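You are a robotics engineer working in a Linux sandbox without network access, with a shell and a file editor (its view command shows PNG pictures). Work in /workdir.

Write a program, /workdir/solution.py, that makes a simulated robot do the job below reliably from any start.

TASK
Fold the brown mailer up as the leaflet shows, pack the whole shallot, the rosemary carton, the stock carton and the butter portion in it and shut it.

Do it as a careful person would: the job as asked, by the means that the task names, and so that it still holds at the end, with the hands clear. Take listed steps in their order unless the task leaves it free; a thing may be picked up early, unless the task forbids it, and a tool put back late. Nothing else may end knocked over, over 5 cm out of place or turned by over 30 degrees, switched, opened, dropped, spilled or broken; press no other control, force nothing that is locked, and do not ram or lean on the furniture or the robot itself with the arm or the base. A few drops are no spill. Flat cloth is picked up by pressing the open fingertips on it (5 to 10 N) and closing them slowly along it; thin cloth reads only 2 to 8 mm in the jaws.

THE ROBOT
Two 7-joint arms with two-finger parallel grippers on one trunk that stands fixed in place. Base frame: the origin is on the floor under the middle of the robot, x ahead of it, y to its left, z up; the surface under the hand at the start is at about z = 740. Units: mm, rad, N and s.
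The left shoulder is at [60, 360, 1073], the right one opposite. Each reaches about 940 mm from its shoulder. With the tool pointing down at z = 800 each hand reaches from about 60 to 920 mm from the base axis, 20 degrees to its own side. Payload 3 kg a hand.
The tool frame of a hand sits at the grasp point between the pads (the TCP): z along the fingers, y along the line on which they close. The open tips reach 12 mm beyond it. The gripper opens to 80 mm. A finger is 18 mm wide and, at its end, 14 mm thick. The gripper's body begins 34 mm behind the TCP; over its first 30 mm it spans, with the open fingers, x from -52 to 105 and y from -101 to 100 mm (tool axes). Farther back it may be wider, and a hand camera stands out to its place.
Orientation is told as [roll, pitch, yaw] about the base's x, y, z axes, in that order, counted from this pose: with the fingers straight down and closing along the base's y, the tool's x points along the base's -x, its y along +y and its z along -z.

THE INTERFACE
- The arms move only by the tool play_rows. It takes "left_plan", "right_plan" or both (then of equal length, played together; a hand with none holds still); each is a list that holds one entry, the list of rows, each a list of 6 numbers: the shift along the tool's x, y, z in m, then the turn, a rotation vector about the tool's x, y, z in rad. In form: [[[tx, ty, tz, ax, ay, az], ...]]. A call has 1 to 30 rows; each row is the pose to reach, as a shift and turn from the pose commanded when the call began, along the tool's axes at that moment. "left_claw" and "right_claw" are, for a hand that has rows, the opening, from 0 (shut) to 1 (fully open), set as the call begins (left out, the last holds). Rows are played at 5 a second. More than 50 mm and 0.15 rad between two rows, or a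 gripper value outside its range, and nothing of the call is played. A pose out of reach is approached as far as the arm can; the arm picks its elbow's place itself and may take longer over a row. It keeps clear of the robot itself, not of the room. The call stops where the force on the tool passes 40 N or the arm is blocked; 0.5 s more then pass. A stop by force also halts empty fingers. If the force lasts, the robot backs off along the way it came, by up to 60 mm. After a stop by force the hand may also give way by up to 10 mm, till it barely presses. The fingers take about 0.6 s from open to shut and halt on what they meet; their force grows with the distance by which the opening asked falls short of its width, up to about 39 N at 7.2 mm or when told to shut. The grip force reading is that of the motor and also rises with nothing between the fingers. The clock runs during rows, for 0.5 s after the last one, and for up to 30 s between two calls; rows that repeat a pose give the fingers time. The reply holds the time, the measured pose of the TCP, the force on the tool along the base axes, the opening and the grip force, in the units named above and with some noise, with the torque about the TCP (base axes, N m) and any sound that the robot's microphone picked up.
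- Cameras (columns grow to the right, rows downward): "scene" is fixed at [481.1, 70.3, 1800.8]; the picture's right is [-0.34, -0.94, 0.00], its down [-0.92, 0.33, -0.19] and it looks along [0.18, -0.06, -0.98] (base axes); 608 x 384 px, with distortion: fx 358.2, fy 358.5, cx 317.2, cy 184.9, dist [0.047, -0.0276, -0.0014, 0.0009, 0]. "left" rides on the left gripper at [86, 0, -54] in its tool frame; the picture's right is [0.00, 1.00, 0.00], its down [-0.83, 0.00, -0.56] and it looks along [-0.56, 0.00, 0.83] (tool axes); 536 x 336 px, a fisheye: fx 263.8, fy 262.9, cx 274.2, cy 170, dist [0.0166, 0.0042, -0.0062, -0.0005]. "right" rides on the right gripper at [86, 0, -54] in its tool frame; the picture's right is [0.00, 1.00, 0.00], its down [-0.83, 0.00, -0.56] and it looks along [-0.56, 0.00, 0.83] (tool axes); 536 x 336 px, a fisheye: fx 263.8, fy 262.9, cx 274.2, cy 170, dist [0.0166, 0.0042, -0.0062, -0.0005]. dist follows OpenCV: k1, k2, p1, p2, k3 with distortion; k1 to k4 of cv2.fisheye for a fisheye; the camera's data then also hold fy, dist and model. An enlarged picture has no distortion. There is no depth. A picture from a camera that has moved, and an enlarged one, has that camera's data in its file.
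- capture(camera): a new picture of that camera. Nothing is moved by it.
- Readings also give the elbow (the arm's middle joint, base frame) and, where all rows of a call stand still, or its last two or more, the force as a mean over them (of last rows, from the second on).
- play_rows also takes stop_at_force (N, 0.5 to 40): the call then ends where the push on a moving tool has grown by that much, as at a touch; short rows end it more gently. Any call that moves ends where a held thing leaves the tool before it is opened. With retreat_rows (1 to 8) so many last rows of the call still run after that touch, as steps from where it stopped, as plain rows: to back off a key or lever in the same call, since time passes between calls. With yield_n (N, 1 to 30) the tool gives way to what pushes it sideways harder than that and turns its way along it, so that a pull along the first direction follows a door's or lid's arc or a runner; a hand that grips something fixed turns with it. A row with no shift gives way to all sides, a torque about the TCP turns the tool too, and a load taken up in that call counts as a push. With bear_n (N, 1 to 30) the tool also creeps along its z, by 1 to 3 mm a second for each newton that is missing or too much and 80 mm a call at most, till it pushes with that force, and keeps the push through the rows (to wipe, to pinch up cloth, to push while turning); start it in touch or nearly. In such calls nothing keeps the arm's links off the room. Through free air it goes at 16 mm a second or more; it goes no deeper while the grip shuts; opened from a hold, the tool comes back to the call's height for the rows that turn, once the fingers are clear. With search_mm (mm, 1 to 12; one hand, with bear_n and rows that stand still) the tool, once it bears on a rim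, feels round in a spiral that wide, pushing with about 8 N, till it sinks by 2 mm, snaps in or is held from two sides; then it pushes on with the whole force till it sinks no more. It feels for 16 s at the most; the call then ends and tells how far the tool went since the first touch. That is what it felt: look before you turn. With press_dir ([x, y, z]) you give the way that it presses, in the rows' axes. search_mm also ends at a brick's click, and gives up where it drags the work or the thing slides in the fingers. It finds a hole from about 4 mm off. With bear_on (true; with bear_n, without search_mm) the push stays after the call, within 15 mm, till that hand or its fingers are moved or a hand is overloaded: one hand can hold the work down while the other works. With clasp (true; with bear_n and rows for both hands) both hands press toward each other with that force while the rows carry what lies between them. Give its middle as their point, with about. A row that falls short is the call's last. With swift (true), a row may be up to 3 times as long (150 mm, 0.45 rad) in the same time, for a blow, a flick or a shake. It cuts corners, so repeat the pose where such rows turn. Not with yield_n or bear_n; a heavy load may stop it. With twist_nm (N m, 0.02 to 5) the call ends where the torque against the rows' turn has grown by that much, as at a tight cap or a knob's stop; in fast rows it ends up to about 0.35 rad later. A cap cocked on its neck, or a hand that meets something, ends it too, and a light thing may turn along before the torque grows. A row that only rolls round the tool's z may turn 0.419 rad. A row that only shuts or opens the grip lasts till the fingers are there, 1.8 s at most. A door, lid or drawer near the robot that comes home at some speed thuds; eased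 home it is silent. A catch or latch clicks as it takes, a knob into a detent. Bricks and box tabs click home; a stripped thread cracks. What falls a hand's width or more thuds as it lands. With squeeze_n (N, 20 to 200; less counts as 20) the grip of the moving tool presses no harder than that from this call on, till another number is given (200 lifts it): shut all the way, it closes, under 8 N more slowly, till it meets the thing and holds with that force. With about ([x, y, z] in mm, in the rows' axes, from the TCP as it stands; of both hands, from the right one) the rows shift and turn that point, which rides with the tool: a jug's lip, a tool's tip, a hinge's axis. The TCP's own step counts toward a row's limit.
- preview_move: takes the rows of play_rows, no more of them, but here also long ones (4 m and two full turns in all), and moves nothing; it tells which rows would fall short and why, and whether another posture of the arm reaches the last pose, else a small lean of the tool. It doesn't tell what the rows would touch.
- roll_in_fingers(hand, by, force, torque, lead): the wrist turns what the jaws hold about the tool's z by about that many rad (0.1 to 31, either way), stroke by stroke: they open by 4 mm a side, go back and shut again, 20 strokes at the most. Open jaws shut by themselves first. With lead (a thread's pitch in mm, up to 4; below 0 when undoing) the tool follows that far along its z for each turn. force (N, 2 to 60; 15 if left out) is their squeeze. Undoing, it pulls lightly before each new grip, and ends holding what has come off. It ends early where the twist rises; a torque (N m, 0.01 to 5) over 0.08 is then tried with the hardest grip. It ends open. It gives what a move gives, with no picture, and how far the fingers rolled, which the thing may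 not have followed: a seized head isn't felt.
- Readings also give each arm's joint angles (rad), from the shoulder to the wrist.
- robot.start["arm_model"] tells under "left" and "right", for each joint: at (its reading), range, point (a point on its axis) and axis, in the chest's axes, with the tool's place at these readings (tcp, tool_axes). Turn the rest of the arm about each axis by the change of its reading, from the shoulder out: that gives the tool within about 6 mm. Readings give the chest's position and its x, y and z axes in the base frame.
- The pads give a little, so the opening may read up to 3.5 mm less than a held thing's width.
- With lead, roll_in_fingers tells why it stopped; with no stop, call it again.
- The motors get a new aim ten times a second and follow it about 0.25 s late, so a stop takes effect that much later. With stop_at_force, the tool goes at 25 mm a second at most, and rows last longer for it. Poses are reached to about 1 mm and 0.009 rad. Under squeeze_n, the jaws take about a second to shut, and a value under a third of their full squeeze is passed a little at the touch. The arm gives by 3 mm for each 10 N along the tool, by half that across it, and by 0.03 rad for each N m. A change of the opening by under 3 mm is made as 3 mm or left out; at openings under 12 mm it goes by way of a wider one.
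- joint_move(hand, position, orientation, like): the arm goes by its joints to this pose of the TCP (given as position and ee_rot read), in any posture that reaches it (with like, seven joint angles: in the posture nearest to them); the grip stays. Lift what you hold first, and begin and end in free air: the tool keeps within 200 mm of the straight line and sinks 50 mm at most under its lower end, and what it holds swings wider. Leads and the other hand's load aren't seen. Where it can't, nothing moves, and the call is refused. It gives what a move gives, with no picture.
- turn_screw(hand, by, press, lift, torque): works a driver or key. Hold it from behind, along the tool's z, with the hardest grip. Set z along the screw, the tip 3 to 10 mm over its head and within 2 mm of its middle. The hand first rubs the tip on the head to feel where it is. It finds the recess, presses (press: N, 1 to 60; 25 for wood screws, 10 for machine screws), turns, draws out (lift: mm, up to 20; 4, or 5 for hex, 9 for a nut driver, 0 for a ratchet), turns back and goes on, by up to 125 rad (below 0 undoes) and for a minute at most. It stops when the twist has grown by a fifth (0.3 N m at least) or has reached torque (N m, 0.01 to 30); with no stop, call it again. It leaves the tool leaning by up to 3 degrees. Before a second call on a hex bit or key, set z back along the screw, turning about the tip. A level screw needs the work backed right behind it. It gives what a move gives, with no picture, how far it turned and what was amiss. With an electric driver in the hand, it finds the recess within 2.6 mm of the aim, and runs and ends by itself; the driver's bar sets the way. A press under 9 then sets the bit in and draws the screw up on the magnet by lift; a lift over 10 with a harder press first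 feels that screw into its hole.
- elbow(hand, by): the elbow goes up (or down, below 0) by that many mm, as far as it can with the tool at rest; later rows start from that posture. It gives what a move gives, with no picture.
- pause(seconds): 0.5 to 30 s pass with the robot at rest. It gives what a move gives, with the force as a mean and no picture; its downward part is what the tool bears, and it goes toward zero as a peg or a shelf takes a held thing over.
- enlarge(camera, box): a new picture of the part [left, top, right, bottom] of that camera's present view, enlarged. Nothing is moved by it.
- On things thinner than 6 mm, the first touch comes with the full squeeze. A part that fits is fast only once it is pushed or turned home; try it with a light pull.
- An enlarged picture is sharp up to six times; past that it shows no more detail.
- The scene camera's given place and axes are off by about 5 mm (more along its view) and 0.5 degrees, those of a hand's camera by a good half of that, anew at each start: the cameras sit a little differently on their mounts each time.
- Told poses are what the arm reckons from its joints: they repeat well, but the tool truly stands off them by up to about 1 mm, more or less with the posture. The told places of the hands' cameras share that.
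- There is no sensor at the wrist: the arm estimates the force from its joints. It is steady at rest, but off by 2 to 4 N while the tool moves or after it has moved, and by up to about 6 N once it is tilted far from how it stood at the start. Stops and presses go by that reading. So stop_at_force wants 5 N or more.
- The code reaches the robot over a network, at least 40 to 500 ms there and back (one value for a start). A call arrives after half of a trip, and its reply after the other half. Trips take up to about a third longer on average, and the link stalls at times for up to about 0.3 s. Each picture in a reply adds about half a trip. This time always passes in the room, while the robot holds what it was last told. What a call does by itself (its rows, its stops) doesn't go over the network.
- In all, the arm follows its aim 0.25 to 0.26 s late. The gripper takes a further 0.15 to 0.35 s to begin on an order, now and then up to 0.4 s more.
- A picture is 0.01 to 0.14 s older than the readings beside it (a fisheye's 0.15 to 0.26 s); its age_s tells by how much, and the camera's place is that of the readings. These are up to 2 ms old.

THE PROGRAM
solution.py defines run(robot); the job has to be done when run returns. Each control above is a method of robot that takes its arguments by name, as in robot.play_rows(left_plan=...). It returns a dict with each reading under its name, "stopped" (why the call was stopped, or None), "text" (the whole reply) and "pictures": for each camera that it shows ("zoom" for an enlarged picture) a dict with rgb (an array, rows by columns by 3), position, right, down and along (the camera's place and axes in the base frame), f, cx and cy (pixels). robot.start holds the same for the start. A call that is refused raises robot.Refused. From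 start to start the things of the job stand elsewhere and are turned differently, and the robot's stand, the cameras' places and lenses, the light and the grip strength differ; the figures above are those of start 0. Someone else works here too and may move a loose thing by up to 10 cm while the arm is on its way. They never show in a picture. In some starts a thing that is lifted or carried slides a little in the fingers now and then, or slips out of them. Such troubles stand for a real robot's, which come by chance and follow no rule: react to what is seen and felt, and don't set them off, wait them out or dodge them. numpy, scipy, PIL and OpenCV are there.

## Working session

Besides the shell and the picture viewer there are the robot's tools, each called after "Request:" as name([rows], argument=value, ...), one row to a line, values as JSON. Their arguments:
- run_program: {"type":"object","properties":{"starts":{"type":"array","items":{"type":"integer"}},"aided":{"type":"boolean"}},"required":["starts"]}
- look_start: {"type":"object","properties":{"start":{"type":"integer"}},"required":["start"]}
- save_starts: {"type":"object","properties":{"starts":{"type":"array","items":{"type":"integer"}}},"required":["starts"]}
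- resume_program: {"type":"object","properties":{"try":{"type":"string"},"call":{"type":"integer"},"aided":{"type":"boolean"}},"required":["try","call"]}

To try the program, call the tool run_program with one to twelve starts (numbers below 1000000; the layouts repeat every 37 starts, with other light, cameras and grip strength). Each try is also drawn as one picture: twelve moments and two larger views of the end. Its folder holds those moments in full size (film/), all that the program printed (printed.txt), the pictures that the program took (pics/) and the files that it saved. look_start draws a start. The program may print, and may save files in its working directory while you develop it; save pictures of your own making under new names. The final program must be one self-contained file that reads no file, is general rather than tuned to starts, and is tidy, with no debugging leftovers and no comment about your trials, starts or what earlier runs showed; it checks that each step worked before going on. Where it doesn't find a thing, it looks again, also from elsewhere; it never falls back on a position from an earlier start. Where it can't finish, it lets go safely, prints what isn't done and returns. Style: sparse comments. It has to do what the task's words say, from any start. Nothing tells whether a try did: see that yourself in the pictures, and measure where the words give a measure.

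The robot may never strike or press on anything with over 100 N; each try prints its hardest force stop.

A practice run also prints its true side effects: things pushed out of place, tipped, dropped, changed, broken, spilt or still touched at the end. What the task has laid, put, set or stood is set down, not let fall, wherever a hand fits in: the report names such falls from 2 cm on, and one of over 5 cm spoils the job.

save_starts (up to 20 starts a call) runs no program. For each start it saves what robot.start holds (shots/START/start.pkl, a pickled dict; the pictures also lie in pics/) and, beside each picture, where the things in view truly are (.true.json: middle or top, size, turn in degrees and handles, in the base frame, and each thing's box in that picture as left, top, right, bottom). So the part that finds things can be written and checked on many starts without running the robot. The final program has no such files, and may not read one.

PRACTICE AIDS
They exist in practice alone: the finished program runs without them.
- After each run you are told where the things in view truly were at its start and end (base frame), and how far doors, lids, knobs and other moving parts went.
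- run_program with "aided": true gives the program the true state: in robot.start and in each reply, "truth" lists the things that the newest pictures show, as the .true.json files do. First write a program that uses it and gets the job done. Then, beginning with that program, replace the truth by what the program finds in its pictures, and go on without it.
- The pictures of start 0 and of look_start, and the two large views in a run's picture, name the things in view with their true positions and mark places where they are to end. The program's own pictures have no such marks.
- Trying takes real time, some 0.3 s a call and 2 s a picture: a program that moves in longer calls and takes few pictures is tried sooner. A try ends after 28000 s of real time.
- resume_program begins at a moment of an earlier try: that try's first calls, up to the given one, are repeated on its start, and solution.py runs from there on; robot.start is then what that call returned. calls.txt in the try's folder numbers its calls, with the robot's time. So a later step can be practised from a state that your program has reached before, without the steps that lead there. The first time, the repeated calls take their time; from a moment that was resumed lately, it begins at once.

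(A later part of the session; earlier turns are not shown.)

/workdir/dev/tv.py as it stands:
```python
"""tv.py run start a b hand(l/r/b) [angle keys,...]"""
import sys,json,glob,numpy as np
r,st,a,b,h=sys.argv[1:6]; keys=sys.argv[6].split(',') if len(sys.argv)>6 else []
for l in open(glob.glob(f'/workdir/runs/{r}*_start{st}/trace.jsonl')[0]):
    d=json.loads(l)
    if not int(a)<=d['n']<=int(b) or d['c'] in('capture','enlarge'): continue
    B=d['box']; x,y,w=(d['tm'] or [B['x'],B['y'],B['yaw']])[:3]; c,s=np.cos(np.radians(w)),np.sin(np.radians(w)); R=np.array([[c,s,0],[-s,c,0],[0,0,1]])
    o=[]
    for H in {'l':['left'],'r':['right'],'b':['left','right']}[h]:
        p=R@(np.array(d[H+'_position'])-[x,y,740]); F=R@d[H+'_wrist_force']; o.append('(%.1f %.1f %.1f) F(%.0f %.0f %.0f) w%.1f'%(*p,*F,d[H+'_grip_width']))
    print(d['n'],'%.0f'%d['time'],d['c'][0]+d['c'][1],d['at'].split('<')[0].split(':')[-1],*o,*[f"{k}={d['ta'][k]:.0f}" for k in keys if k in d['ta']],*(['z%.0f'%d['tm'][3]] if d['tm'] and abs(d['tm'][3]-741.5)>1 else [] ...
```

```bash
cd /workdir; sed -n 420,780p src/f_job.py
```

```text
        self.box['front'], hand.holds = angle, None
        hand.grip(26, 3)
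        self.work({hand: hover(grip_at(angle), 140)}, hold=1)

    def drag(self, hand, s, places):
        """Slides the pinched mailer through the places, with its front wall upright."""
        grip = front_grip(s, 88)
        self.work({hand: [front_grip(s, angle) for angle in np.linspace(self.angle('front'), 88, 4)]}, spin=5)
        shift = inv(places[0]) @ self.M
        try:
            hand.move([up(M @ blend(shift, np.eye(4), t) @ grip, 3) for M, t in zip(places, np.linspace(0, 1, len(places)))]
                      + [places[-1] @ grip], speed=18, spin=4.5, hold=1)
        finally:
            self.box = placed_at(self.box, hand.aim @ inv(grip))

    def near(self, goal, distance, angle):
        return np.less(apart(self.M, goal), (distance, angle)).all()

    def raise_back(self):
        hand = self.lead.other
        if not self.near(self.planner.bench(hand), 20, 7):
            plan = self.planner.drag(self.M, self.angle('front'))
            if not plan:
                raise Failed('the mailer cannot be brought within reach')
            dragger, s, places, hand = plan
            self.lead = hand.other
            self.clear_way(places[:25])
            self.stand_aside(dragger.other)
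            self.pinch(dragger, lambda angle: front_grip(s, angle), dragging(s, places, 60),
                       320 if self.angle('back') else 170)
            self.drag(dragger, s, places)
            self.unpinch(dragger, lambda angle: front_grip(s, angle), 60)
            self.observe('front')
            self.withdraw()
            if not self.near(self.planner.bench(hand), 20, 7):
                raise Failed('the mailer has not followed the hand')
        s, helper = hand.side, hand.other

        def swing(*keys):
            self.work({hand: [hinged(s, *key) for key in steps(keys, 5)]}, speed=12, spin=4.6)
        self.pinch(hand, lambda angle: front_grip(s, angle),
                   self.M @ [hinged(s, 45, 55, 4), hinged(s, 138, 15, 7), hinged(s, 0, 70, 0), hinged(s, 0, 127, 0)])
        if self.angle('back') < 50:
            self.work({hand: front_grip(s, 55)}, speed=5, spin=4)
            if self.angle('back') < 20:
                helper.travel(self.M @ [presser(0, 308, 120), presser(0, 308, 0)], 80, (0, 20))
                self.box['front'] = 55
                self.confirm()
                self.work({helper: presser(0, 308, 12)})
                self.work({helper: presser(0, 308, -4)}, speed=2, hold=1)
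            swing((0, 55, 0), (10, 60, 2), (20, 65, 4), (45, 55, 4), (70, 28, 4), (87, 12, 7))
            if self.angle('back') < 20:
                self.work({helper: [presser(0, 310, 20), presser(0, 370, 140)]})
            self.stand_aside(helper)
            self.box['back'] = 30
            swing((87, 12, 7), (110, 15, 7), (125, 15, 7), (138, 15, 7))
            self.rig.pause(12)
            swing((138, 15, 7), (110, 15, 6), (85, 20, 3), (60, 30, 0), (30, 45, 0), (0, 70, 0))
        swing((0, 70, 0), (0, 100, 0), (0, 127, 0))
        self.rig.pause(12)
        swing((0, 127, 0), (0, 100, 0), (0, 75, 0))
        self.unpinch(hand, lambda angle: front_grip(s, angle), 75)
        self.check('back', 64, 50)

    # The side walls

    def worker(self, first):
        return self.lead.other if first else self.lead

    def centre(self):
        """Turns and slides the mailer to the middle, with its front toward the robot."""
        goal, hand = self.planner.centre(), self.lead
        if self.near(goal, 22, 7):
            return
        s = -hand.side
        self.let_go()
        self.stand_aside(hand.other)
        hand.rise(320)
        places = direct(self.M, goal, 12)
        self.pinch(hand, lambda angle: front_grip(s, angle), dragging(s, places, 75), 320)
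        rest = self.angle('front')
        self.drag(hand, s, places)
        self.unpinch(hand, lambda angle: front_grip(s, angle), rest)
        self.rest(hand.other)
        self.observe()
        if not self.near(goal, 22, 7):
            raise Failed('the mailer has not followed the hand')

    def hold(self, hand):
        """Has this hand hold the front wall upright and press the mailer onto the table."""
        self.swivels = SWIVELS
        self.centre()
        if not hand.holds:
            self.let_go()
            self.rest(hand.other)
            self.pinch(hand, lambda angle: front_hold(-hand.side, angle), [], swivels=[60])
            self.box['front'] = 90
            self.work({hand: front_hold(-hand.side, 90)}, speed=5, spin=4)
            self.work({hand: up(front_hold(-hand.side, 90), -7)}, speed=2, hold=1)
            self.confirm()

    def let_go(self):
        for hand in self.hands:
            if hand.holds:
                self.work({hand: front_hold(-hand.side, 90)}, speed=4)
                self.unpinch(hand, lambda angle: front_hold(-hand.side, angle), 90 if self.locked else 76)
                self.rest(hand)

    def fold_ear(self, kind, hand):
        s = -hand.side
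        ear = kind, s
        self.hold(hand.other)
        wall = self.angle(PANELS[ear][0])

        def outward(angle, gap, u, z):
            return pose([s * u, 0, z]) @ behind_ear(ear, wall, angle, gap)
        path = [behind_ear(ear, wall, angle) for angle in np.linspace(0, 140 if kind == 'front ear' else 135, 19)]
        hand.travel(self.M @ [outward(0, 10, 110, 110), *path[::3]], 0)
        self.work({hand: outward(0, 10, 35, 8)})
        self.work({hand: outward(0, 10, 0, 0)}, speed=20)
        self.work({hand: path}, speed=8)
        self.rig.pause(10)
        self.work({hand: [behind_ear(ear, wall, angle) for angle in range(125, 59, -10)] + [outward(60, 0, 60, 50)]},
                  speed=15)
        self.rest(hand)
        self.check(ear, 82, 62)

    def fold_side(self, hand):
        s, holder = -hand.side, hand.other
        outer, top, inner = [(part, s) for part in ('outer', 'top', 'inner')]
        if s in self.locked:
            return
        if self.angle(outer):
            self.observe(outer, top, inner)
        self.centre()
        if self.angle(outer) < 35 and self.angle(inner) < 25:
            self.raise_side(hand, s)
        if self.locked:
            self.hold(holder)
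        else:
            self.press_ears(holder)
        if hand.aim[2, 3] > TABLE + 150:
            hand.travel(self.M @ [straddle(s, 230, 150, 18), roll(s, 63), roll(s, 135)], STRADDLE)
        if self.angle(inner) < 25:
            self.work({hand: side_arc(s, 52, 70, 90, 105, 116)}, speed=10, hold=1)
            path = [roll(s, angle) for angle in range(63, 136, 3)]
        else:
            path = [fold(outer, angle) @ roll(s, 130) for angle in np.linspace(max(self.angle(outer), 50) - 90, 0, 12)]
            self.work({hand: back(path[0], 60)})
        self.box.update({top: 50, inner: 50})
        self.rig.patience = 3
        self.work({hand: path}, speed=2, hold=1)
        self.lock_side(hand, s)
        self.rig.patience = 0
        if not holder.holds:
            self.work({holder: [on_wall(-s, 94, 10), on_wall(-s, 230, 60)]}, speed=25)
            self.rest(holder)
        self.rest(hand)
        self.observe()

    def raise_side(self, hand, s):
        """Creases a side by swinging it up, and lets it spring back."""
        outer, top, inner = [(part, s) for part in ('outer', 'top', 'inner')]
        self.hold(hand.other)
        hand.travel(self.M @ [straddle(s, 262, 130, 8), straddle(s, 236, 14, 8), *side_arc(s, 25, 116), roll(s, 135)],
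                    STRADDLE)
        u, _, z = moved(np.linalg.multi_dot([fold(part, self.angle(part)) for part in (outer, top, inner)]), [s * 239, 0, 0])
        if z < 24:
            self.lift_side(hand, s)
        else:
            self.work({hand: [straddle(s, s * u + 20, z + 40, 8), straddle(s, s * u + 10, z - 11, 8),
                              straddle(s, s * u - 4, z - 9, 12)]}, speed=12)
        # The front wall leans out a little, or its ear would pin the side down.
        slant = front_hold(-s, 86.5 if self.locked else 80)
        self.work({hand.other: [slant, up(slant, -7)]}, speed=3, hold=1)
        self.box.update({outer: 47, top: 30})
        self.work({hand: side_arc(s, 25, 35, 50, 70, 90, 105, 116)}, speed=6, hold=6)
        self.work({hand.other: up(front_hold(-s, 90), -7)}, speed=3)
        self.work({hand: side_arc(s, 105, 90, 70, 52)}, speed=15, hold=1)
        self.observe(outer, top)
        if self.angle(outer) < 35:
            raise Failed('the side has slipped off the finger')

    def lift_side(self, hand, s):
        """Lifts the box to get a finger to the side's edge."""
        def held(angle, z):
            return up(front_hold(-s, angle), z)
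        if self.locked:
            lift = [held(90, 2), held(90, 23), held(89, 15), held(88, 7), held(86.5, 0)]
        else:
            lift = [held(75, 3), held(72, 42), held(74, 28), held(77, 14), held(80, 0)]
        self.work({hand.other: [held(90, 0)] + lift[:2]}, speed=10, hold=1)
        self.work({hand: [straddle(s, 262, 90, 8), straddle(s, 250, 14, 8)]}, opening=STRADDLE)
        self.work({hand: straddle(s, 236, 14, 8)}, speed=3, hold=1)
        self.work({hand: [straddle(s, *key) for key in ((234, 17, 10), (230, 22, 13), (223, 29, 18))],
                   hand.other: lift[2:]}, speed=4, spin=3, hold=1)

    def press_ears(self, hand):
        """Holds the front and the back wall upright at once, by a finger on each one's ear."""
        s = -hand.side
        self.let_go()
        hand.travel(self.M @ [on_wall(s, 220, 60), on_wall(s, 94, -10)], 80, (0, 20))
        self.confirm()
        self.work({hand: [on_wall(s, 150, 14), on_wall(s, 94, 7)]})
        for z, opening in np.linspace((0, 80), (-9.5, 44), 7):
            self.work({hand: on_wall(s, 94, z)}, speed=2, opening=opening, hold=1)

    def lock_side(self, hand, s):
        """Squeezes the double wall together and presses it down until its tabs click."""
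        def move(*points, **options):
            self.work({hand: [tip(s * u, -5, z, 270, s * lean) for u, z, lean in points]}, **{'speed': 2, **options})
        clicks = self.rig.clicks
        try:
            for u, z, opening in ((102, 33, 36), (102, 30, 26), (101, 27, 18)):
                move((u, z, 0), opening=opening, hold=2)
            for _ in range(4):
                # The tabs catch on the floor: rocking the wall frees them.
                move((99, 28, -7), spin=2.3, opening=22, hold=1)
                move((102, 28, -7), speed=1, opening=15, hold=1)
                move((104, 28, -7), speed=1, opening=0, hold=2)
                if hand.width() > 13:
                    move((102, 28, 2), (104, 29, 11), spin=1.15, hold=3)
                move((105, 27, 0), spin=2.3, hold=1)
                if hand.width() > 13:
                    continue
                hand.grip(14, 2)
                move((105, 25, 0))
                hand.grip(6.5, 5)
                unloaded = hand.read('wrist_force')[2]
                for z in np.arange(21, 9, -1.5):
                    if self.rig.clicks < clicks + 2 and hand.read('wrist_force')[2] - unloaded < 24:
                        move((105, z, 0), hold=3)
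                self.rig.pause(2 if self.rig.clicks > clicks + 1 else 8)
                move((105, 23, 0), speed=4)
                if self.rig.clicks > clicks:
                    break
            else:
                raise Failed('the tabs have not clicked')
        finally:
            if self.rig.clicks > clicks:
                self.locked.append(s)
                self.box.update({('outer', s): 90, ('top', s): 81, ('inner', s): 99, ('front ear', s): 90,
                                 ('back ear', s): 90, 'front': 90, 'back': 89})
        hand.grip(28, 3)
        move((105, 120, 0), speed=45)

    # The lid

    def lid(self):
        return lid_frame(self.angle('lid') + self.angle('back') - 89.5)

    def beside(self, hand, opening):
        hand.travel(self.M @ lid_frame(0) @ from_side(-hand.side, 260, 270, -10), opening, [15])

    def crease_flap(self):
        self.centre()
        hand = self.lead.other
        s = -hand.side
        self.rest(hand.other)
        self.beside(hand, 32)
        self.confirm('flap')
        lid, start = self.lid(), self.angle('flap')
        self.work({hand: lid @ back(flap_grip(s, start), 90)})
        self.work({hand: lid @ flap_grip(s, start)}, speed=20, hold=1)
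        hand.grip(0, 5)
        if not 1.5 < hand.width() < 6:
            raise Failed('missed the tuck flap')
        self.work({hand: [lid @ flap_grip(s, angle, 2.5) for angle in np.linspace(start, 100, 17)]})
        self.rig.pause(3)
        self.work({hand: [lid @ flap_grip(s, angle, 1) for angle in np.linspace(95, 55, 7)]})
        self.work({hand: lid @ flap_grip(s, 55)}, opening=24, hold=3)
        self.work({hand: lid @ back(flap_grip(s, 55), 110)})
        self.beside(hand, 32)
        self.check('flap', 55, 40)

    def crease_wings(self):
        wings = [('wing', s) for s in (-1, 1)]
        self.centre()
        for hand in self.hands:
            self.beside(hand, 32)
        self.confirm(*wings)
        lid = self.lid()
        start = {s: self.angle(('wing', s)) for s in (-1, 1)}
        if min(start.values()) < 40:
            self.open_wings(lid, {s: min(angle, 50) for s, angle in start.items()})
        # Caged between the lid and a finger, the wings are bent far enough to stay square.
        self.both(lambda s: lid @ wing_cage(s, 150, 32, 11), opening=32, hold=2)
        self.both(lambda s: lid @ wing_cage(s, 56, 32, 11), speed=6, hold=1)
        self.both(lambda s: lid @ wing_cage(s, 56, 20, 1), opening=20, hold=4)
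        self.rig.pause(6)
        for opening in (36, 56, 76):
            self.both(lambda s: lid @ wing_cage(s, 56, opening, 1), speed=5, opening=opening)
        self.both(lambda s: lid @ [wing_cage(s, 70, 76, 5), wing_cage(s, 230, 76, 5)], hold=1)
        self.box.update({wing: 94 for wing in wings})
        self.observe(*wings)
        if min(map(self.angle, wings)) < 82:
            raise Failed('a wing stands out')

    def open_wings(self, lid, start):
        """Bends the wings by their tips, then pushes them square with the palms."""
        self.both(lambda s: lid @ back(wing_grip(s, start[s]), 70), opening=32)
        self.both(lambda s: lid @ wing_grip(s, start[s]), speed=20, hold=1)
        self.both(lambda s: lid @ wing_grip(s, start[s]), opening=0, hold=4)
        if not all(1.5 < hand.width() < 6 for hand in self.hands):
            raise Failed('missed a wing')
        loose = {s: max(25, angle) for s, angle in start.items()}
        self.both(lambda s: [lid @ wing_grip(s, angle) for angle in np.linspace(start[s], 50, 15)])
        self.rig.pause(2)
        self.both(lambda s: [lid @ wing_grip(s, angle) for angle in np.linspace(50, loose[s], 6)])
        self.both(lambda s: lid @ wing_grip(s, loose[s]), opening=80, hold=3)
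        self.both(lambda s: lid @ wing_palm(s, loose[s], 12), speed=15, hold=1)
        self.both(lambda s: [lid @ wing_palm(s, angle, gap) for angle, gap in np.linspace((loose[s], 0), (90, -1), 12)],
                  speed=7, hold=1)
        self.both(lambda s: lid @ wing_palm(s, 90, 90), speed=20)

    def shut(self):
        self.centre()
        hand, helper = self.lead.other, self.lead
        s = -hand.side
        helper.travel(self.M @ [on_wall(-s, 220, 60), on_wall(-s, 104.5, 0)], 80, (0, 20))
        hand.rise(300)
        hand.travel(self.M @ [tip(s * 60, 30, 300, 90 - 90 * s), lid_frame(0) @ lid_cage(s, 55), on_lid(s, 80, 13)],
                    CAGE, (40, 60))
        self.confirm('lid')
        self.work({helper: [on_wall(-s, 150, 20), on_wall(-s, 104.5, 4)]})
        self.work({helper: on_wall(-s, 104.5, -5)}, speed=3, hold=1)
        start, flap = self.angle('lid') + self.angle('back') - 89.5, self.angle('flap')
        if start < 68:
            cage = lid_frame(start) @ lid_cage(s, flap)
            self.work({hand: [up(back(cage, 20), 40), back(cage, 20), back(cage, 6)]}, speed=20, hold=1)
            self.work({hand: [lid_frame(start) @ lid_cage(s, angle) for angle in np.linspace(flap, 110, 9)]}, speed=3)
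            self.work({hand: [lid_frame(angle) @ lid_cage(s, 111) for angle in np.linspace(start, 72.5, 30)]}, speed=6)
            self.work({hand: [on_lid(s, 73.9, 23), on_lid(s, 77.9, 13)]}, speed=2, spin=2.3, hold=1)
        else:
            self.work({hand: up(on_lid(s, start, 0), 15)})
        self.work({hand: on_lid(s, 84.5, 0)}, speed=3, hold=1)
        self.work({hand: on_lid(s, 91.7, 0)}, speed=2, hold=4)
        self.work({hand: up(on_lid(s, 90, 0), 130)}, speed=15)
        self.work({helper: [on_wall(-s, 104.5, 20), on_wall(-s, 230, 60)]}, speed=25)
        self.rest(hand)
        self.box['flap'] = 90
        self.check('lid', 89, 85)


def run(robot):
    job = Job(robot)
    todo = list(job.steps())
    while todo:
        if not job.try_to(job.attempt, todo[0][1]):
            print('Not done:', '; '.join(name for name, _ in todo))
            return
        todo.pop(0)
    job.withdraw()
    print('The mailer is folded, packed and shut.')
```

```bash
cd /workdir; cat src/b_vision.py
```

```text
# Vision. Colours are told relative to the table's: warmth is log(R / B), green and light likewise.

def ramp(x, lo, hi):
    return np.clip((x - lo) / (hi - lo), 0, 1)


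COLOURS = {
    'table': lambda w, g, l: (w < 0.17) & (np.abs(g) < 0.1),
    'card': lambda w, g, l: (w > 0.55) & (w < 1.05) & (g > -0.035) & (g < 0.11),
    'shallot': lambda w, g, l: (w > 0.7) & (g < -0.035),
    'rosemary': lambda w, g, l: (w < 0.7) & (g > 0.13),
    'stock': lambda w, g, l: (w > 0.8) & (g > 0.15),
    'butter': lambda w, g, l: (w > 0.25) & (w < 0.55) & (np.abs(g - 0.02) < 0.06) & (l > -0.35)}


class Camera:
    """What is learnt about one camera: the error of its mount and the table's colour in it."""

    def __init__(self, name):
        self.name = name
        self.error = np.zeros(6)
        self.tint = None


class View:
    def __init__(self, camera, picture):
        self.camera, self.picture = camera, picture
        self.told = pose(picture['position'], np.c_[picture['right'], picture['down'], picture['along']])
        self.rgb = cv2.GaussianBlur(picture['rgb'].astype(np.float32), (0, 0), 0.7) + 2
        r, g, b = np.log(self.rgb).transpose(2, 0, 1)
        colour = np.dstack([r - b, g - (r + b) / 2, (r + g + b) / 3])
        cloth = self.read(colour, grid(range(350, 760, 8), range(-480, 480, 8), [TABLE]))
        cloth = cloth[np.isfinite(cloth[:, 0]) & (cloth[:, 2] > 3.3)]
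        if camera.tint is None:
            camera.tint = np.median(cloth[cloth[:, 0] <= np.percentile(cloth[:, 0], 45)], 0)
        plain = cloth[np.abs(cloth[:, 0] - camera.tint[0]) < 0.1, 2]
        light = np.median(plain) if len(plain) > 50 else camera.tint[2]
        self.colour = (colour - [*camera.tint[:2], light]).transpose(2, 0, 1)
        self.bright = colour[..., 2] > 2.7
        self.masks = {}

    def place(self, error=None):
        error = self.camera.error if error is None else error
        return self.told @ pose(error[:3], turn(*error[3:]))

    def project(self, points, error=None):
        c = self.picture
        x, y, z = np.moveaxis(moved(inv(self.place(error)), points), -1, 0)
        if c.get('model') == 'fisheye':
            r = np.hypot(x, y) + 1e-9
            angle = np.minimum(np.arctan2(r, z), 1.6)
            scale = angle * np.polyval(np.r_[c['dist'][::-1], 1], angle ** 2) / r
            u, v = x * scale, y * scale
        else:
            u, v = x / np.maximum(z, 1), y / np.maximum(z, 1)
            if c.get('dist') is not None:
                k1, k2, p1, p2, k3 = c['dist']
                r2 = np.minimum(u * u + v * v, 2)
                scale = np.polyval([k3, k2, k1, 1], r2)
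                u, v = (u * scale + 2 * p1 * u * v + p2 * (r2 + 2 * u * u),
                        v * scale + 2 * p2 * u * v + p1 * (r2 + 2 * v * v))
        return np.stack([c['f'] * u + c['cx'], c.get('fy', c['f']) * v + c['cy']], -1)

    def read(self, image, points):
        return pixels(image, self.project(points))

    def mask(self, *kinds):
        if kinds not in self.masks:
            shown = np.any([COLOURS[kind](*self.colour) for kind in kinds], 0) & self.bright
            self.masks[kinds] = shown.astype(np.float32)
        return self.masks[kinds]

    def solid(self, kind):
        """The mask without specks and lettering."""
        return closed(cv2.morphologyEx(self.mask(kind), cv2.MORPH_OPEN, np.ones((3, 3))))

    def shows(self, points, *kinds):
        return self.read(self.mask(*kinds), points) > 0.5


def pixels(image, uv):
    """Interpolated image values; NaN outside the picture."""
    flat = np.clip(uv.reshape(-1, 2), -9, 9999).astype(np.float32)
    padded = np.r_[flat, np.zeros((-len(flat) % 1024 or 1024, 2), np.float32)].reshape(-1, 1024, 2)
    values = cv2.remap(image.astype(np.float32, copy=False), padded, None, cv2.INTER_LINEAR, borderValue=[np.nan] * 4)
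    return values.reshape(-1, *image.shape[2:])[:len(flat)].reshape(*uv.shape[:-1], *image.shape[2:])


def silhouette(shape, view, uv):
    cover = np.zeros(view.rgb.shape[:2], np.uint8)
    corners = np.round(np.clip(uv, -3000, 3000) * 8).astype(np.int32)
    for span in shape.spans:
        for mix in (0, 0.5, 1):
            outline = corners[0, span] + np.round(mix * (corners[1, span] - corners[0, span])).astype(np.int32)
            cv2.fillPoly(cover, [outline], 1, shift=3)
    return cover


def find_edges(shape, state, view, kind, reach):
    """Pairs outline points of the shape with the nearest step from its colour to the ground's."""
    rim = shape.rim(state)
    uv = view.project(rim)
    middle = uv.mean(0)
    normal = (middle[shape.next] - middle[shape.prior])[:, ::-1] * [1, -1]
    normal /= norm(normal, axis=1, keepdims=True) + 1e-9
    for span in shape.spans:
        normal[span] *= np.sign(((middle[span] - middle[span].mean(0)) * normal[span]).sum(1, keepdims=True))
    level = ((uv[1] - uv[0]) * normal).sum(1) > 0
    outer = np.where(level[:, None], uv[1], uv[0])
    cover = silhouette(shape, view, uv)
    index = np.flatnonzero((pixels(cover, outer + 3 * normal) < 0.1) & (pixels(cover, outer + 6 * normal) < 0.1))
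    if not len(index):
        return index, np.zeros(0), np.zeros((0, 2)), np.zeros((0, 2)), 0
    outer, normal, level = outer[index], normal[index], level[index].astype(int)
    per_mm = view.picture['f'] / norm(rim[0, index] - view.told[:3, 3], axis=1)
    limit = np.maximum(2.0, reach * per_mm)
    t = np.arange(-np.ceil(limit.max()) - 5, np.ceil(limit.max()) + 5.1, 0.5)
    line = outer[:, None] + t[:, None] * normal[:, None]
    own = view.mask(kind) if kind == 'card' else closed(view.mask(kind))
    ground = view.mask('table') if kind == 'card' else view.mask('table', 'card') * (1 - own)
    inside, outside = np.nan_to_num(pixels(own, line)), np.nan_to_num(pixels(ground, line))
    before = np.mean([np.roll(inside, k, 1) for k in (3, 5, 7)], 0)
    after = np.mean([np.roll(outside, -k, 1) for k in (4, 6, 8)], 0)
    step = (before > 0.6) & (after > 0.6) & (np.abs(t) <= limit[:, None])
    step &= np.roll(outside, -2, 1) + np.roll(inside, 1, 1) > 0.5
    nearest = np.where(step, np.abs(t), 1e9).argmin(1)
    found = step[np.arange(len(index)), nearest]
    wrong = (inside[:, (t > 2) & (t < 5)].mean(1) > 0.7) | (outside[:, (t < -2) & (t > -5)].mean(1) > 0.7)
    window = np.clip(nearest[:, None] + np.arange(-9, 10), 0, len(t) - 1)
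    around = np.take_along_axis(line, window[..., None], 1)
    if kind == 'card':
        rgb = np.nan_to_num(pixels(view.rgb, around))
        excess = rgb[..., 0] - np.exp(view.camera.tint[0]) * rgb[..., 2]
        low, high = excess[:, -3:].mean(1, keepdims=True), excess[:, :3].mean(1, keepdims=True)
        share = np.clip((excess - low) / np.maximum(high - low, 1), 0, 1)
    else:
        share = (np.take_along_axis(inside, window, 1) + 1 - np.take_along_axis(outside, window, 1)) / 2
    offset = t[nearest] - 4.75 + 0.5 * share.sum(1)
    seen = outer + offset[:, None] * normal
    return index[found], level[found], normal[found], seen[found], int((wrong & ~found).sum())


def closed(mask):
    return cv2.morphologyEx(mask, cv2.MORPH_CLOSE, cv2.getStructuringElement(cv2.MORPH_ELLIPSE, (9, 9)))


def fit(shape, state, doubt, views, kind='card', reaches=(25, 15, 8, 4, 2.5), calibrate=False):
    """Fits the entries of the state named in doubt (their prior spreads) to the outlines seen.

    Returns the new state, the spread left in each entry, and the share and number of outline points that agree.
    """
    keys = list(doubt)
    cameras = list({view.camera.name: view.camera for view in views}.values()) if calibrate else []
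    spread = np.array([doubt[key] for key in keys], float)
    for camera in cameras:
        spread = np.r_[spread, np.repeat([3, 0.3], 3) * (1.7 if camera.name == 'scene' else 1)]
    start = np.r_[[state.get(key, 0.0) for key in keys], np.zeros(6 * len(cameras))]
    x = np.concatenate([start[:len(keys)]] + [camera.error for camera in cameras])

    def state_of(values):
        return {**state, **dict(zip(keys, values))}

    for reach in reaches:
        pairs = [find_edges(shape, state_of(x), view, kind, reach) for view in views]
        rims = [shape.rim(state_of(x))] + [shape.rim(state_of(x + 0.1 * e)) for e in np.eye(len(x))[:len(keys)]]
        rows, misses, weights = [], [], []
        for view, (index, level, normal, seen, _) in zip(views, pairs):
            def miss(rim, error=None):
                return ((view.project(rim[level, index], error) - seen) * normal).sum(1) * mm
            if len(index):
                mm = norm(rims[0][0, index] - view.told[:3, 3], axis=1) / view.picture['f']
                now = miss(rims[0])
                J = np.zeros((len(index), len(x)))
                J[:, :len(keys)] = np.array([miss(rim) - now for rim in rims[1:]]).T / 0.1
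                if calibrate:
                    k = len(keys) + 6 * cameras.index(view.camera)
                    J[:, k:k + 6] = np.array([miss(rims[0], view.camera.error + 0.02 * e) - now
                                              for e in np.eye(6)]).T / 0.02
                rows.append(J)
                misses.append(now)
                weights.append(0.25 / (0.5 + (0.6 * mm) ** 2))
        if not rows:
            return state, dict(doubt), 0.0, 0
        J, now, weight = np.concatenate(rows), np.concatenate(misses), np.concatenate(weights)
        change = np.zeros(len(x))
        for _ in range(4):
            w = weight / (1 + ((now + J @ change) / (0.35 * reach)) ** 2)
            H = J.T @ (w[:, None] * J) + np.diag(spread ** -2.0)
            change = -np.linalg.solve(H, J.T @ (w * now) + (x - start) / spread ** 2)
        x = x + change
        for k, camera in enumerate(cameras):
            camera.error = x[len(keys) + 6 * k:][:6]
    agree = len(now)
    return state_of(x), dict(zip(keys, np.sqrt(np.diag(inv(H))))), agree / (agree + sum(p[4] for p in pairs)), agree


def search(shape, state, views, kind, radius, step, yaws):
    """The place near the given one where the shape covers the most of its colour and the least table."""
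    body = moved(inv(frame_of(state)), shape.face(state))
    body = body[::max(1, len(body) // 150)]
    span = np.arange(-radius - norm(body, axis=1).max() - 2 * step, radius + norm(body, axis=1).max() + 2 * step, step)
    shifts = grid(*[np.arange(-(radius // step), radius // step + 1)] * 2).astype(int)
    heights, layer = np.unique(np.round(body[:, 2] / 12) * 12 + shape.thickness / 2, return_inverse=True)
    cells = grid(heights + TABLE, span + state['x'], span + state['y'])[:, [1, 2, 0]]
    votes = sum(np.nan_to_num(view.read(view.mask(kind) - view.mask('table'), cells)) for view in views)
    votes = votes.reshape(len(heights), len(span), len(span))
    best = -np.inf, state
    for yaw in state['yaw'] + np.asarray(yaws):
        cell = np.round((body @ turn(z=yaw).T - span[0])[:, :2] / step).astype(int)
        score = votes[layer, cell[:, 0] + shifts[:, :1], cell[:, 1] + shifts[:, 1:]].sum(1)
        score -= 1e-3 * norm(shifts, axis=1)
        dx, dy = shifts[score.argmax()] * step
        if score.max() > best[0]:
            best = score.max(), {**state, 'x': state['x'] + dx, 'y': state['y'] + dy, 'yaw': yaw}
    return best[1]


def scan(state, key, angles, views):
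    """The crease angle at which the mailer's outline explains the pictures best; ties go to the expected one."""
    scores = np.zeros(len(angles))
    for k, angle in enumerate(angles):
        rim = MAILER.rim({**state, key: angle})
        for view in views:
            mm = norm(rim.mean((0, 1)) - view.told[:3, 3]) / view.picture['f']
            cover = silhouette(MAILER, view, view.project(rim)) > 0
            scores[k] += (view.mask('card')[cover].sum() - view.mask('table')[cover].sum()) * mm ** 2
    return angles[np.argmax(scores - 4 * np.abs(np.asarray(angles) - state.get(key, 0)))]


def find_item(name, views, x=550, y=0, radius=700):
    """The best-fitting place of a grocery, lying on its face or on its side, or None."""
    length, width, height = GOODS[name]
    xs, ys = (np.arange(max(lo, c - radius), min(hi, c + radius), 4.0) for c, lo, hi in ((x, 130, 960), (y, -720, 720)))
    cells = grid(xs, ys, [TABLE + 0.7 * height])
    layers = np.array([view.read(view.solid(name), cells).reshape(len(xs), len(ys)) for view in views])
    agreement = np.nansum(layers, 0) / (np.isfinite(layers).sum(0) + 1)
    spots = []
    for layer in layers:
        _, _, stats, centres = cv2.connectedComponentsWithStats((layer > 0.5).astype(np.uint8))
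        for area, (j, i) in zip(stats[1:, 4] * 16 / (length * width), centres[1:].astype(int)):
            if 0.3 < area < 2.6:
                spots.append((abs(np.log(area / 1.1)) - 2 * agreement[i, j], np.array([xs[i], ys[j]])))
    found, tried = [], []
    for _, spot in sorted(spots, key=lambda entry: entry[0]):
        if len(tried) < 8 and all(norm(spot - other) > 25 for other in tried):
            tried.append(spot)
            for size in [(length, width, height)] + [(length, height, width)] * (name != 'shallot'):
                found.append(fit_item(name, size, views, *spot))
    best = max(found, key=lambda item: item['score'], default=None)
    return best if best and best['score'] > 0.3 else None


def fit_item(name, size, views, x, y, rise=0):
    length, width, height = size
    state = {'x': x, 'y': y, 'yaw': 0.0, 'size': size, 'rise': rise}
    if name == 'shallot':
        shape = Shape([[(25 * cos(a), 16.5 * sin(a)) for a in range(0, 360, 15)]], 10, 3)
        state['rise'] += 10.5
    else:
        shape = Shape([rectangle(-length / 2, length / 2, -width / 2, width / 2)], height, 4)
    state = search(shape, state, views, name, 21, 3, range(0, 180, 8))
    state, _, share, count = fit(shape, state, {'x': 10, 'y': 10, 'yaw': 15}, views, name, (10, 6, 4, 3))
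    face = shape.face(state)
    seen = [(np.nan_to_num(view.read(view.mask(name), face)).mean(), len(find_edges(shape, state, view, name, 3)[0]))
            for view in views]
    filled = sum(fill * n for fill, n in seen) / max(count, 1)
    return {**state, 'score': share ** 2 * ramp(filled, 0.2, 0.55) * min(1, count / (0.55 * len(shape.next)))}


class Room:
    """A map of the table: where it is bare, and how high the things on it stand."""
    CELL = 6.0

    def __init__(self, views, mailer, items):
        self.xs, self.ys = np.arange(100, 1100, self.CELL), np.arange(-760, 760, self.CELL)
        cells = grid(self.xs, self.ys, [TABLE])
        open_to = [np.maximum(view.mask('table') * (view.colour[2] > -0.9),
                              cv2.dilate(silhouette(MAILER, view, view.project(MAILER.rim(mailer))), np.ones((5, 5))))
                   for view in views]
        hidden, self.height = np.ones(len(cells), bool), np.zeros(len(cells))
        for z in range(0, 130, 16):
            for view, image in zip(views, open_to):
                hidden[hidden] = ~(view.read(image, cells[hidden] + [0, 0, z]) > 0.7)
            self.height[hidden] = z + 16
        self.height = self.height.reshape(len(self.xs), len(self.ys))
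        for item in items:
            self.height[self.draw([footprint(item, 12)])] = 0
        taken = cv2.morphologyEx((self.height > 0).astype(np.uint8), cv2.MORPH_OPEN, np.ones((2, 2)))
        middle = np.abs(self.ys) < 400
        edge = np.median(self.xs[(taken[:, middle] == 0).argmax(0)])
        self.bare = (taken == 0) & (self.xs > edge + 12)[:, None]
        self.height[(taken == 0) | (self.xs < edge + 24)[:, None]] = 0
        # Leaflets are wide and lean back.
        far = ((self.height > 0) & (self.xs > edge + 420)[:, None]).astype(np.uint8)
        blobs = cv2.connectedComponents(far)[1]
        behind = np.isin(blobs, blobs[cv2.morphologyEx(far, cv2.MORPH_OPEN, np.ones((15, 25))) > 0])
        self.height[behind] = (20 + 1.4 * self.CELL * np.cumsum(behind, 0))[behind]
        self.depth = self.xs[behind[:, np.abs(self.ys) < 260].any(1)].min(initial=self.xs[-1])

    def cells(self, points):
        index = np.round((np.asarray(points)[:, :2] - [self.xs[0], self.ys[0]]) / self.CELL).astype(int)
        return np.clip(index, 0, [len(self.xs) - 1, len(self.ys) - 1])

    def draw(self, outlines):
        image = np.zeros((len(self.xs), len(self.ys)), np.uint8)
        for outline in outlines:
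            cv2.fillConvexPoly(image, self.cells(outline)[:, ::-1].astype(np.int32), 1)
        return image > 0

    def relief(self, items=()):
        height = self.height.copy()
        for item in items:
            height[self.draw([footprint(item)])] = item['size'][2] + 4
        return cv2.dilate(height, np.ones((3, 3)))

    def clashes(self, relief, points):
        height = relief[tuple(self.cells(points).T)]
        return int(((height > 0) & (points[:, 2] - TABLE < height + 4)).sum())


def footprint(item, margin=0):
    a, b = item['size'][0] / 2 + margin, item['size'][1] / 2 + margin
    return moved(frame_of(item), [(u, v, 0) for u, v in rectangle(-a, a, -b, b)])
```

```bash
cd /workdir; cat dev/pics.py; ls runs/082_start30/pics | tail -30; cat dev/wrap.py; grep -n "inhand\|inside\|Trouble" runs/082_start10/log.txt | cut -c1-200
```

```text
import sys; sys.path.insert(0,'/workdir/dev')
from util import *; from montage import *
import os
d=sorted(glob.glob('/workdir/runs/*'))[-1]
a=sys.argv[1:]
if a and a[0].startswith('r'): d=glob.glob('/workdir/runs/'+a.pop(0)[1:]+'*')[0]
L=[p for p in sorted(glob.glob(d+'/pics/*.png')) if not os.path.basename(p).startswith('000')]
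cols=int(a[0]) if a else 3; sc=float(a[1]) if len(a)>1 else 1.0
if len(a)>2: L=eval('L'+a[2]) if ':' in a[2] else [L[i] for i in eval(a[2])]
ims=[]
for p in L:
    c=loadpic(p); im=c['rgb']
    if c['down'][2]>0.1: im=im[::-1,::-1]
    ims.append(np.clip(im*min(2.0,230/np.percentile(im,98)),0,255).astype(np.uint8))
montage(ims,cols,'/workdir/view/a.png',sc,[os.path.basename(p) for p in L]); print(len(L))
405_left.json
405_left.png
406_right.json
406_right.png
415_right.json
415_right.png
421_right.json
421_right.png
434_left.json
434_left.png
435_right.json
435_right.png
438_right.json
438_right.png
442_right.json
442_right.png
448_right.json
448_right.png
461_left.json
461_left.png
462_right.json
462_right.png
465_right.json
465_right.png
475_left.json
475_left.png
476_right.json
476_right.png
479_right.json
479_right.png


# ---- development wrapper
import builtins, json, pickle, zlib, base64, time as _time, traceback, sys
_LOG=open('log.txt','w',buffering=1); _TR=open('trace.jsonl','w',buffering=1)
J=None; _N=[0]; _T0=_time.time()
def print(*a): builtins.print(f"[{_N[0]} {J.rig.readings['time']:.0f}]" if J else '',*a,file=_LOG)
SHORT={'front wall':'front','back wall':'back','lid':'lid','tuck flap':'flap'}
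for _s,_n in ((-1,'left'),(1,'right')):
    SHORT.update({f'{_n} front ear':('front ear',_s),f'{_n} back ear':('back ear',_s),f'{_n} outer wall':('outer',_s),f'{_n} wall top':('top',_s),f'{_n} inner wall':('inner',_s),f'{_n} lid wing':('wing',_s)})
TN={'butter':'butter portion','rosemary':'rosemary carton','stock':'stock carton','shallot':'whole shallot'}
def _short(k): return k if isinstance(k,str) else 'LR'[k[1]>0]+''.join(w[0] for w in k[0].split())
def _truth(): return {t['name']:t for t in J.rig.readings.get('truth',[])}
def _tframe():
    t=_truth()
    if 'brown mailer' not in t: return None
    m=t['brown mailer']; c=np.array(m['centre'],float); a=m['yaw']
    loc={'left outer wall':(-108.2,0),'right outer wall':(108.2,0),'front wall':(0,-69),'back wall':(0,69)}
    for k,l in (('left inner wall',(-178,0)),('right inner wall',(178,0)),('lid',(0,132.2)),('tuck flap',(0,266.6))):
        if 'brown mailer '+k in t and abs(t['brown mailer '+k]['pivot'][2]-741.6)<1.5: loc[k]=l
    A=[(0,0)];B=[c[:2]]
    for k,l in loc.items():
        if 'brown mailer '+k in t: A.append(l); B.append(t['brown mailer '+k]['pivot'][:2])
    A=np.array(A,float);B=np.array(B,float)
    if len(A)>2:
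        a0=A-A.mean(0); b0=B-B.mean(0); a=np.degrees(np.arctan2((a0[:,0]*b0[:,1]-a0[:,1]*b0[:,0]).sum(),(a0*b0).sum()))
        c[:2]=B.mean(0)-turn(z=a)[:2,:2]@A.mean(0)
    return on_table(c[0],c[1],a)
def _tang(): t=_truth(); return {v:t['brown mailer '+k]['now'] for k,v in SHORT.items() if 'brown mailer '+k in t}
def _state():
    b=J.box
    if not b: return ''
    M=_tframe(); A=_tang(); s='(%.0f %.0f %.0f)'%(b['x'],b['y'],b['yaw'])
    if M is not None: d=inv(M)@J.M; s+=' err(%.1f %.1f %.1f)'%(d[0,3],d[1,3],yaw_of(d))
    return s+' '+' '.join(f"{_short(k)}={b.get(k,0):.0f}"+(f"/{A[k]:.0f}" if k in A else '') for k in PANELS if b.get(k) or abs(A.get(k,0))>2)
def _where():
    f=sys._getframe(); L=[]
    while f:
        if isinstance(f.f_locals.get('self'),Job) and f.f_code.co_name not in ('work','both','attempt','<lambda>','<listcomp>','view'): L.append(f'{f.f_code.co_name}:{f.f_lineno}')
        f=f.f_back
    return '<'.join(L[:3])
def _notes(r): return ' / '.join(l for l in r['text'].split('\n') if not l.startswith(('left_','right_','time','chest')) and 'joints allow' not in l)
_call=Rig.call
def call(self,control,**k):
    r=_call(self,control,**k); _N[0]+=1
    if J:
        R=self.readings; t=_truth(); M=_tframe()
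        _TR.write(json.dumps(dict({k:v for k,v in R.items() if k.startswith(('left_','right_','time'))},n=_N[0],c=control,at=_where(),note=_notes(r),
            box={str(k):v for k,v in (J.box or {}).items()},err={n:c.error.tolist() for n,c in J.cameras.items()},
            tm=None if M is None else [M[0,3],M[1,3],yaw_of(M),t['brown mailer']['centre'][2]],ta={_short(k):v for k,v in _tang().items()},
            ti={n:t[k]['centre']+[t[k]['yaw'],t[k].get('tilt')] for n,k in TN.items() if k in t}),default=float)+'\n')
        if control not in('capture','enlarge') and (r['stopped'] or 'heard' in r['text'] or 'out of reach' in r['text']) and 'as much as was asked' not in r['text']: print('  !',_where(),_notes(r)[:150])
    return r
Rig.call=call
_fit=fit; _last=[None]
def fit(*a,**k): r=_fit(*a,**k); _last[0]=r; return r
_observe=Job.observe
def observe(self,*a,**k):
    try: r=_observe(self,*a,**k)
    finally: L=_last[0]; print('  obs',_where().replace('observe:','').split('<',1)[-1],'sh%.2f n%d sp%.1f'%(L[2],L[3],max(L[1]['x'],L[1]['y'],3*L[1]['yaw'])),_state())
    return r
Job.observe=observe
_find=find_item
def find_item(name,views,*a,**k):
    r=_find(name,views,*a,**k); t=_truth().get(TN[name])
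    e='' if not(r and t) else 'err(%.1f %.1f %.0f)'%(r['x']-t['centre'][0],r['y']-t['centre'][1],wrap(r['yaw']-t['yaw'],180))
    if J.planner or not r or (t and np.hypot(r['x']-t['centre'][0],r['y']-t['centre'][1])>3): print('  item',name,r and '(%.0f %.0f %.0f) w%d sc%.2f'%(r['x'],r['y'],r['yaw'],r['size'][1],r['score']),e)
    return r
_inhand=Job.in_hand
def in_hand(self,hand,*a):
    r=_inhand(self,hand,*a); t=_truth().get(TN[hand.holds]); T=hand.at()
    print('  inhand',hand.holds,np.round(r,1),t and np.round((T[:2,3]-t['centre'][:2])@T[:2,0],1)); return r
Job.in_hand=in_hand
_li=Job.look_inside
def look_inside(self,hand):
    r=_li(self,hand); t=_truth(); M=_tframe()
    print('  inside',' '.join(f"{n} {4*len(c)/np.prod(GOODS[n][:2]):.2f} {np.percentile(c,(1,99),0).T.round().astype(int).tolist()}"+(str(moved(inv(M),t[TN[n]]['centre']).round().astype(int).tolist()) if TN[n] in t and M is not None else '') for n,c in r.items())); return r
Job.look_inside=look_inside
def _save(k):
    d={a:v for a,v in J.__dict__.items() if a not in('rig','hands','scene','planner','lead','room','cameras')}
    d=dict(job=d,lead=J.lead.name,room=J.room.__dict__,cams={n:c.__dict__ for n,c in J.cameras.items()},hands={h.name:(h.aim,h.holds,h.adrift) for h in J.hands},k=k,n=_N[0],
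           start={a:v for a,v in J.rig.robot.start.items() if a in('arm_model','chest position','chest axes')},time=J.rig.readings['time'])
    open(f'ck{k}.txt','w').write(base64.b64encode(zlib.compress(pickle.dumps(d))).decode())
def run(robot):
    global J
    ck=CK and pickle.loads(zlib.decompress(base64.b64decode(CK)))
    if ck:
        for a,v in ck['start'].items(): robot.start.setdefault(a,v)
    J=job=Job(robot); k0=0
    try:
        if ck:
            job.__dict__.update(ck['job']); job.locked=ck['job'].get('locked',[s for s in(-1,1) if job.angle(('outer',s))>80]); job.lead=getattr(job.rig,ck['lead']); job.room=Room.__new__(Room); job.room.__dict__.update(ck['room']); job.planner=Planner(job.hands,job.room)
            for n,c in ck['cams'].items(): job.cameras[n].__dict__.update(c)
            for h in job.hands: h.aim,h.holds,h.adrift=ck['hands'][h.name]
            k0=ck['k']; _N[0]=ck['n']; job.scene=job.view('scene')
        hook(job)
        for k,(name,step) in enumerate(job.steps()):
            if k<k0: continue
            if k>UPTO: return
            t=_time.process_time(); print(f'== {k} {name}')
            if not job.try_to(job.attempt,step): print('NOT DONE',name); return
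            _save(k+1); print(f'   ok cpu{_time.process_time()-t:.0f} real{_time.time()-_T0:.0f}',_state())
        job.withdraw(); print('DONE',_state())
    except Exception: print(traceback.format_exc())
def hook(job): pass
8:[44 93] Trouble: stopped in row 18 (right hand): the held thing left the tool; the commanded pose is now the measured one
10:[45 97] Trouble: a pose is out of reach
58:[374 758]   inhand butter 18.5 18.2
60:[388 776]   inside butter 1.01 [[-6, 32], [-8, 66]][12, 30, 14]
64:[398 795]   inhand rosemary 2.0 -0.8
66:[412 814]   inside rosemary 1.03 [[-68, -22], [-50, 66]][-46, 8, 14] butter 0.97 [[-4, 32], [-6, 66]][12, 30, 14]
70:[424 835]   inhand stock 14.0 13.5
72:[437 851]   inside rosemary 1.05 [[-68, -22], [-52, 66]][-47, 7, 14] stock 1.17 [[36, 74], [-54, 36]][54, -9, 14] butter 1.03 [[-6, 32], [-9, 66]][12, 30, 14]
76:[448 871]   inhand shallot 3.0 3.0
78:[460 888]   inside rosemary 1.03 [[-68, -22], [-50, 66]][-46, 8, 14] shallot 0.43 [[-4, 24], [-46, -14]][3, -28, 18] stock 1.15 [[36, 74], [-52, 36]][54, -10, 14] butter 1.00 [[-4, 32], [-8, 66]][1
```

```bash
cd /workdir; ls runs/082_start30/pics | grep png | tail -14 | tr '\n' ' '; python3 dev/pics.py r082_start30 2 1.2 "[-9,-8,-6,-3]"; head -14 runs/082_start10/log.txt | cut -c1-200
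```

```text
406_right.png 415_right.png 421_right.png 434_left.png 435_right.png 438_right.png 442_right.png 448_right.png 461_left.png 462_right.png 465_right.png 475_left.png 476_right.png 479_right.png 4
[0 0] == 0 find the mailer and the groceries
[11 10]    ok cpu3 real21 (423 -13 251) err(0.9 1.5 -0.0) 
[11 10] == 1 raise the front wall
[14 27]   item butter (544 -191 25) w38 sc1.00 err(0.5 0.2 -0)
[28 53]   item shallot (382 303 128) w34 sc1.00 err(-1.8 2.1 1)
[40 76]   item stock (315 -338 100) w34 sc0.89 err(0.6 -0.5 -0)
[44 93]   ! carry:1325<set_down:1333<park:1360 stopped in row 18 (right hand): the held thing left the tool; the commanded pose is now the measured one
[44 93] Trouble: stopped in row 18 (right hand): the held thing left the tool; the commanded pose is now the measured one
[45 97]   ! carry:1325<set_down:1333<back_off:1190 right hand out of reach, approached as far as the arm can: row 16 (row 16: joint 4 at its end (1 is at the shoulder); short by 6.0 mm and 0.035 rad)
[45 97] Trouble: a pose is out of reach
[53 107]   obs clear_way:1351<raise_front:1462 sh1.00 n488 sp0.3 (423 -13 251) err(0.6 1.0 -0.3) 
[56 111]   item stock None 
[64 117]   item stock (549 -430 -1) w34 sc1.00 err(0.7 -0.0 1)
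[66 121]   item stock (548 -430 178) w34 sc1.00 err(0.1 0.4 0)
```

View /workdir/view/a.png

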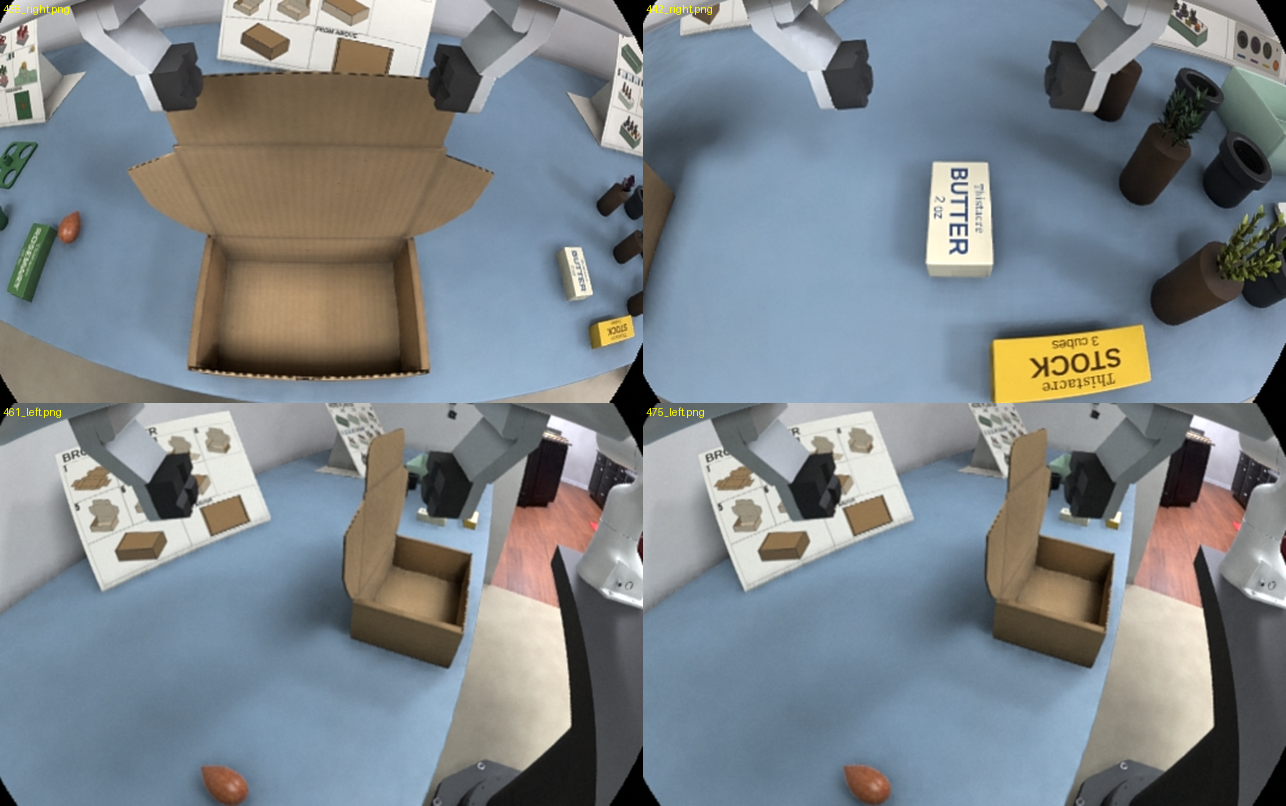

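```bash
cd /workdir; python3 dev/pics.py r082_start30 2 1.2 "[-7,-13]"; python3 dev/tv.py 082 30 464 482 r | cut -c1-200; python3 dev/tv.py 082 10 38 48 r | cut -c1-220
```

```text
2
38 75 jo 1295 (343.8 0.7 134.5) F(-2 2 2) w79.7  
39 76 pl 1295 (343.7 0.7 134.7) F(-2 2 2) w55.6  
41 78 pl 1301 (343.7 0.7 60.7) F(-1 1 0) w55.6  
42 81 pl 1304 (343.7 0.6 24.4) F(-2 2 -0) w55.6  
43 84 pl 1306 (343.8 0.7 24.4) F(-2 2 -0) w34.8  
44 93 pl 1325 (354.8 275.3 120.0) F(-0 0 -2) w14.3  STOP
45 97 pl 1325 (344.0 7.1 120.0) F(-0 -0 -0) w0.0  
46 98 pl 1175 (344.2 6.9 119.6) F(0 -0 -1) w0.0  
47 100 jo 1175 (327.1 41.2 182.7) F(-2 2 1) w0.0  
48 102 jo 1175 (310.3 75.0 214.6) F(-2 1 -0) w0.0  
```

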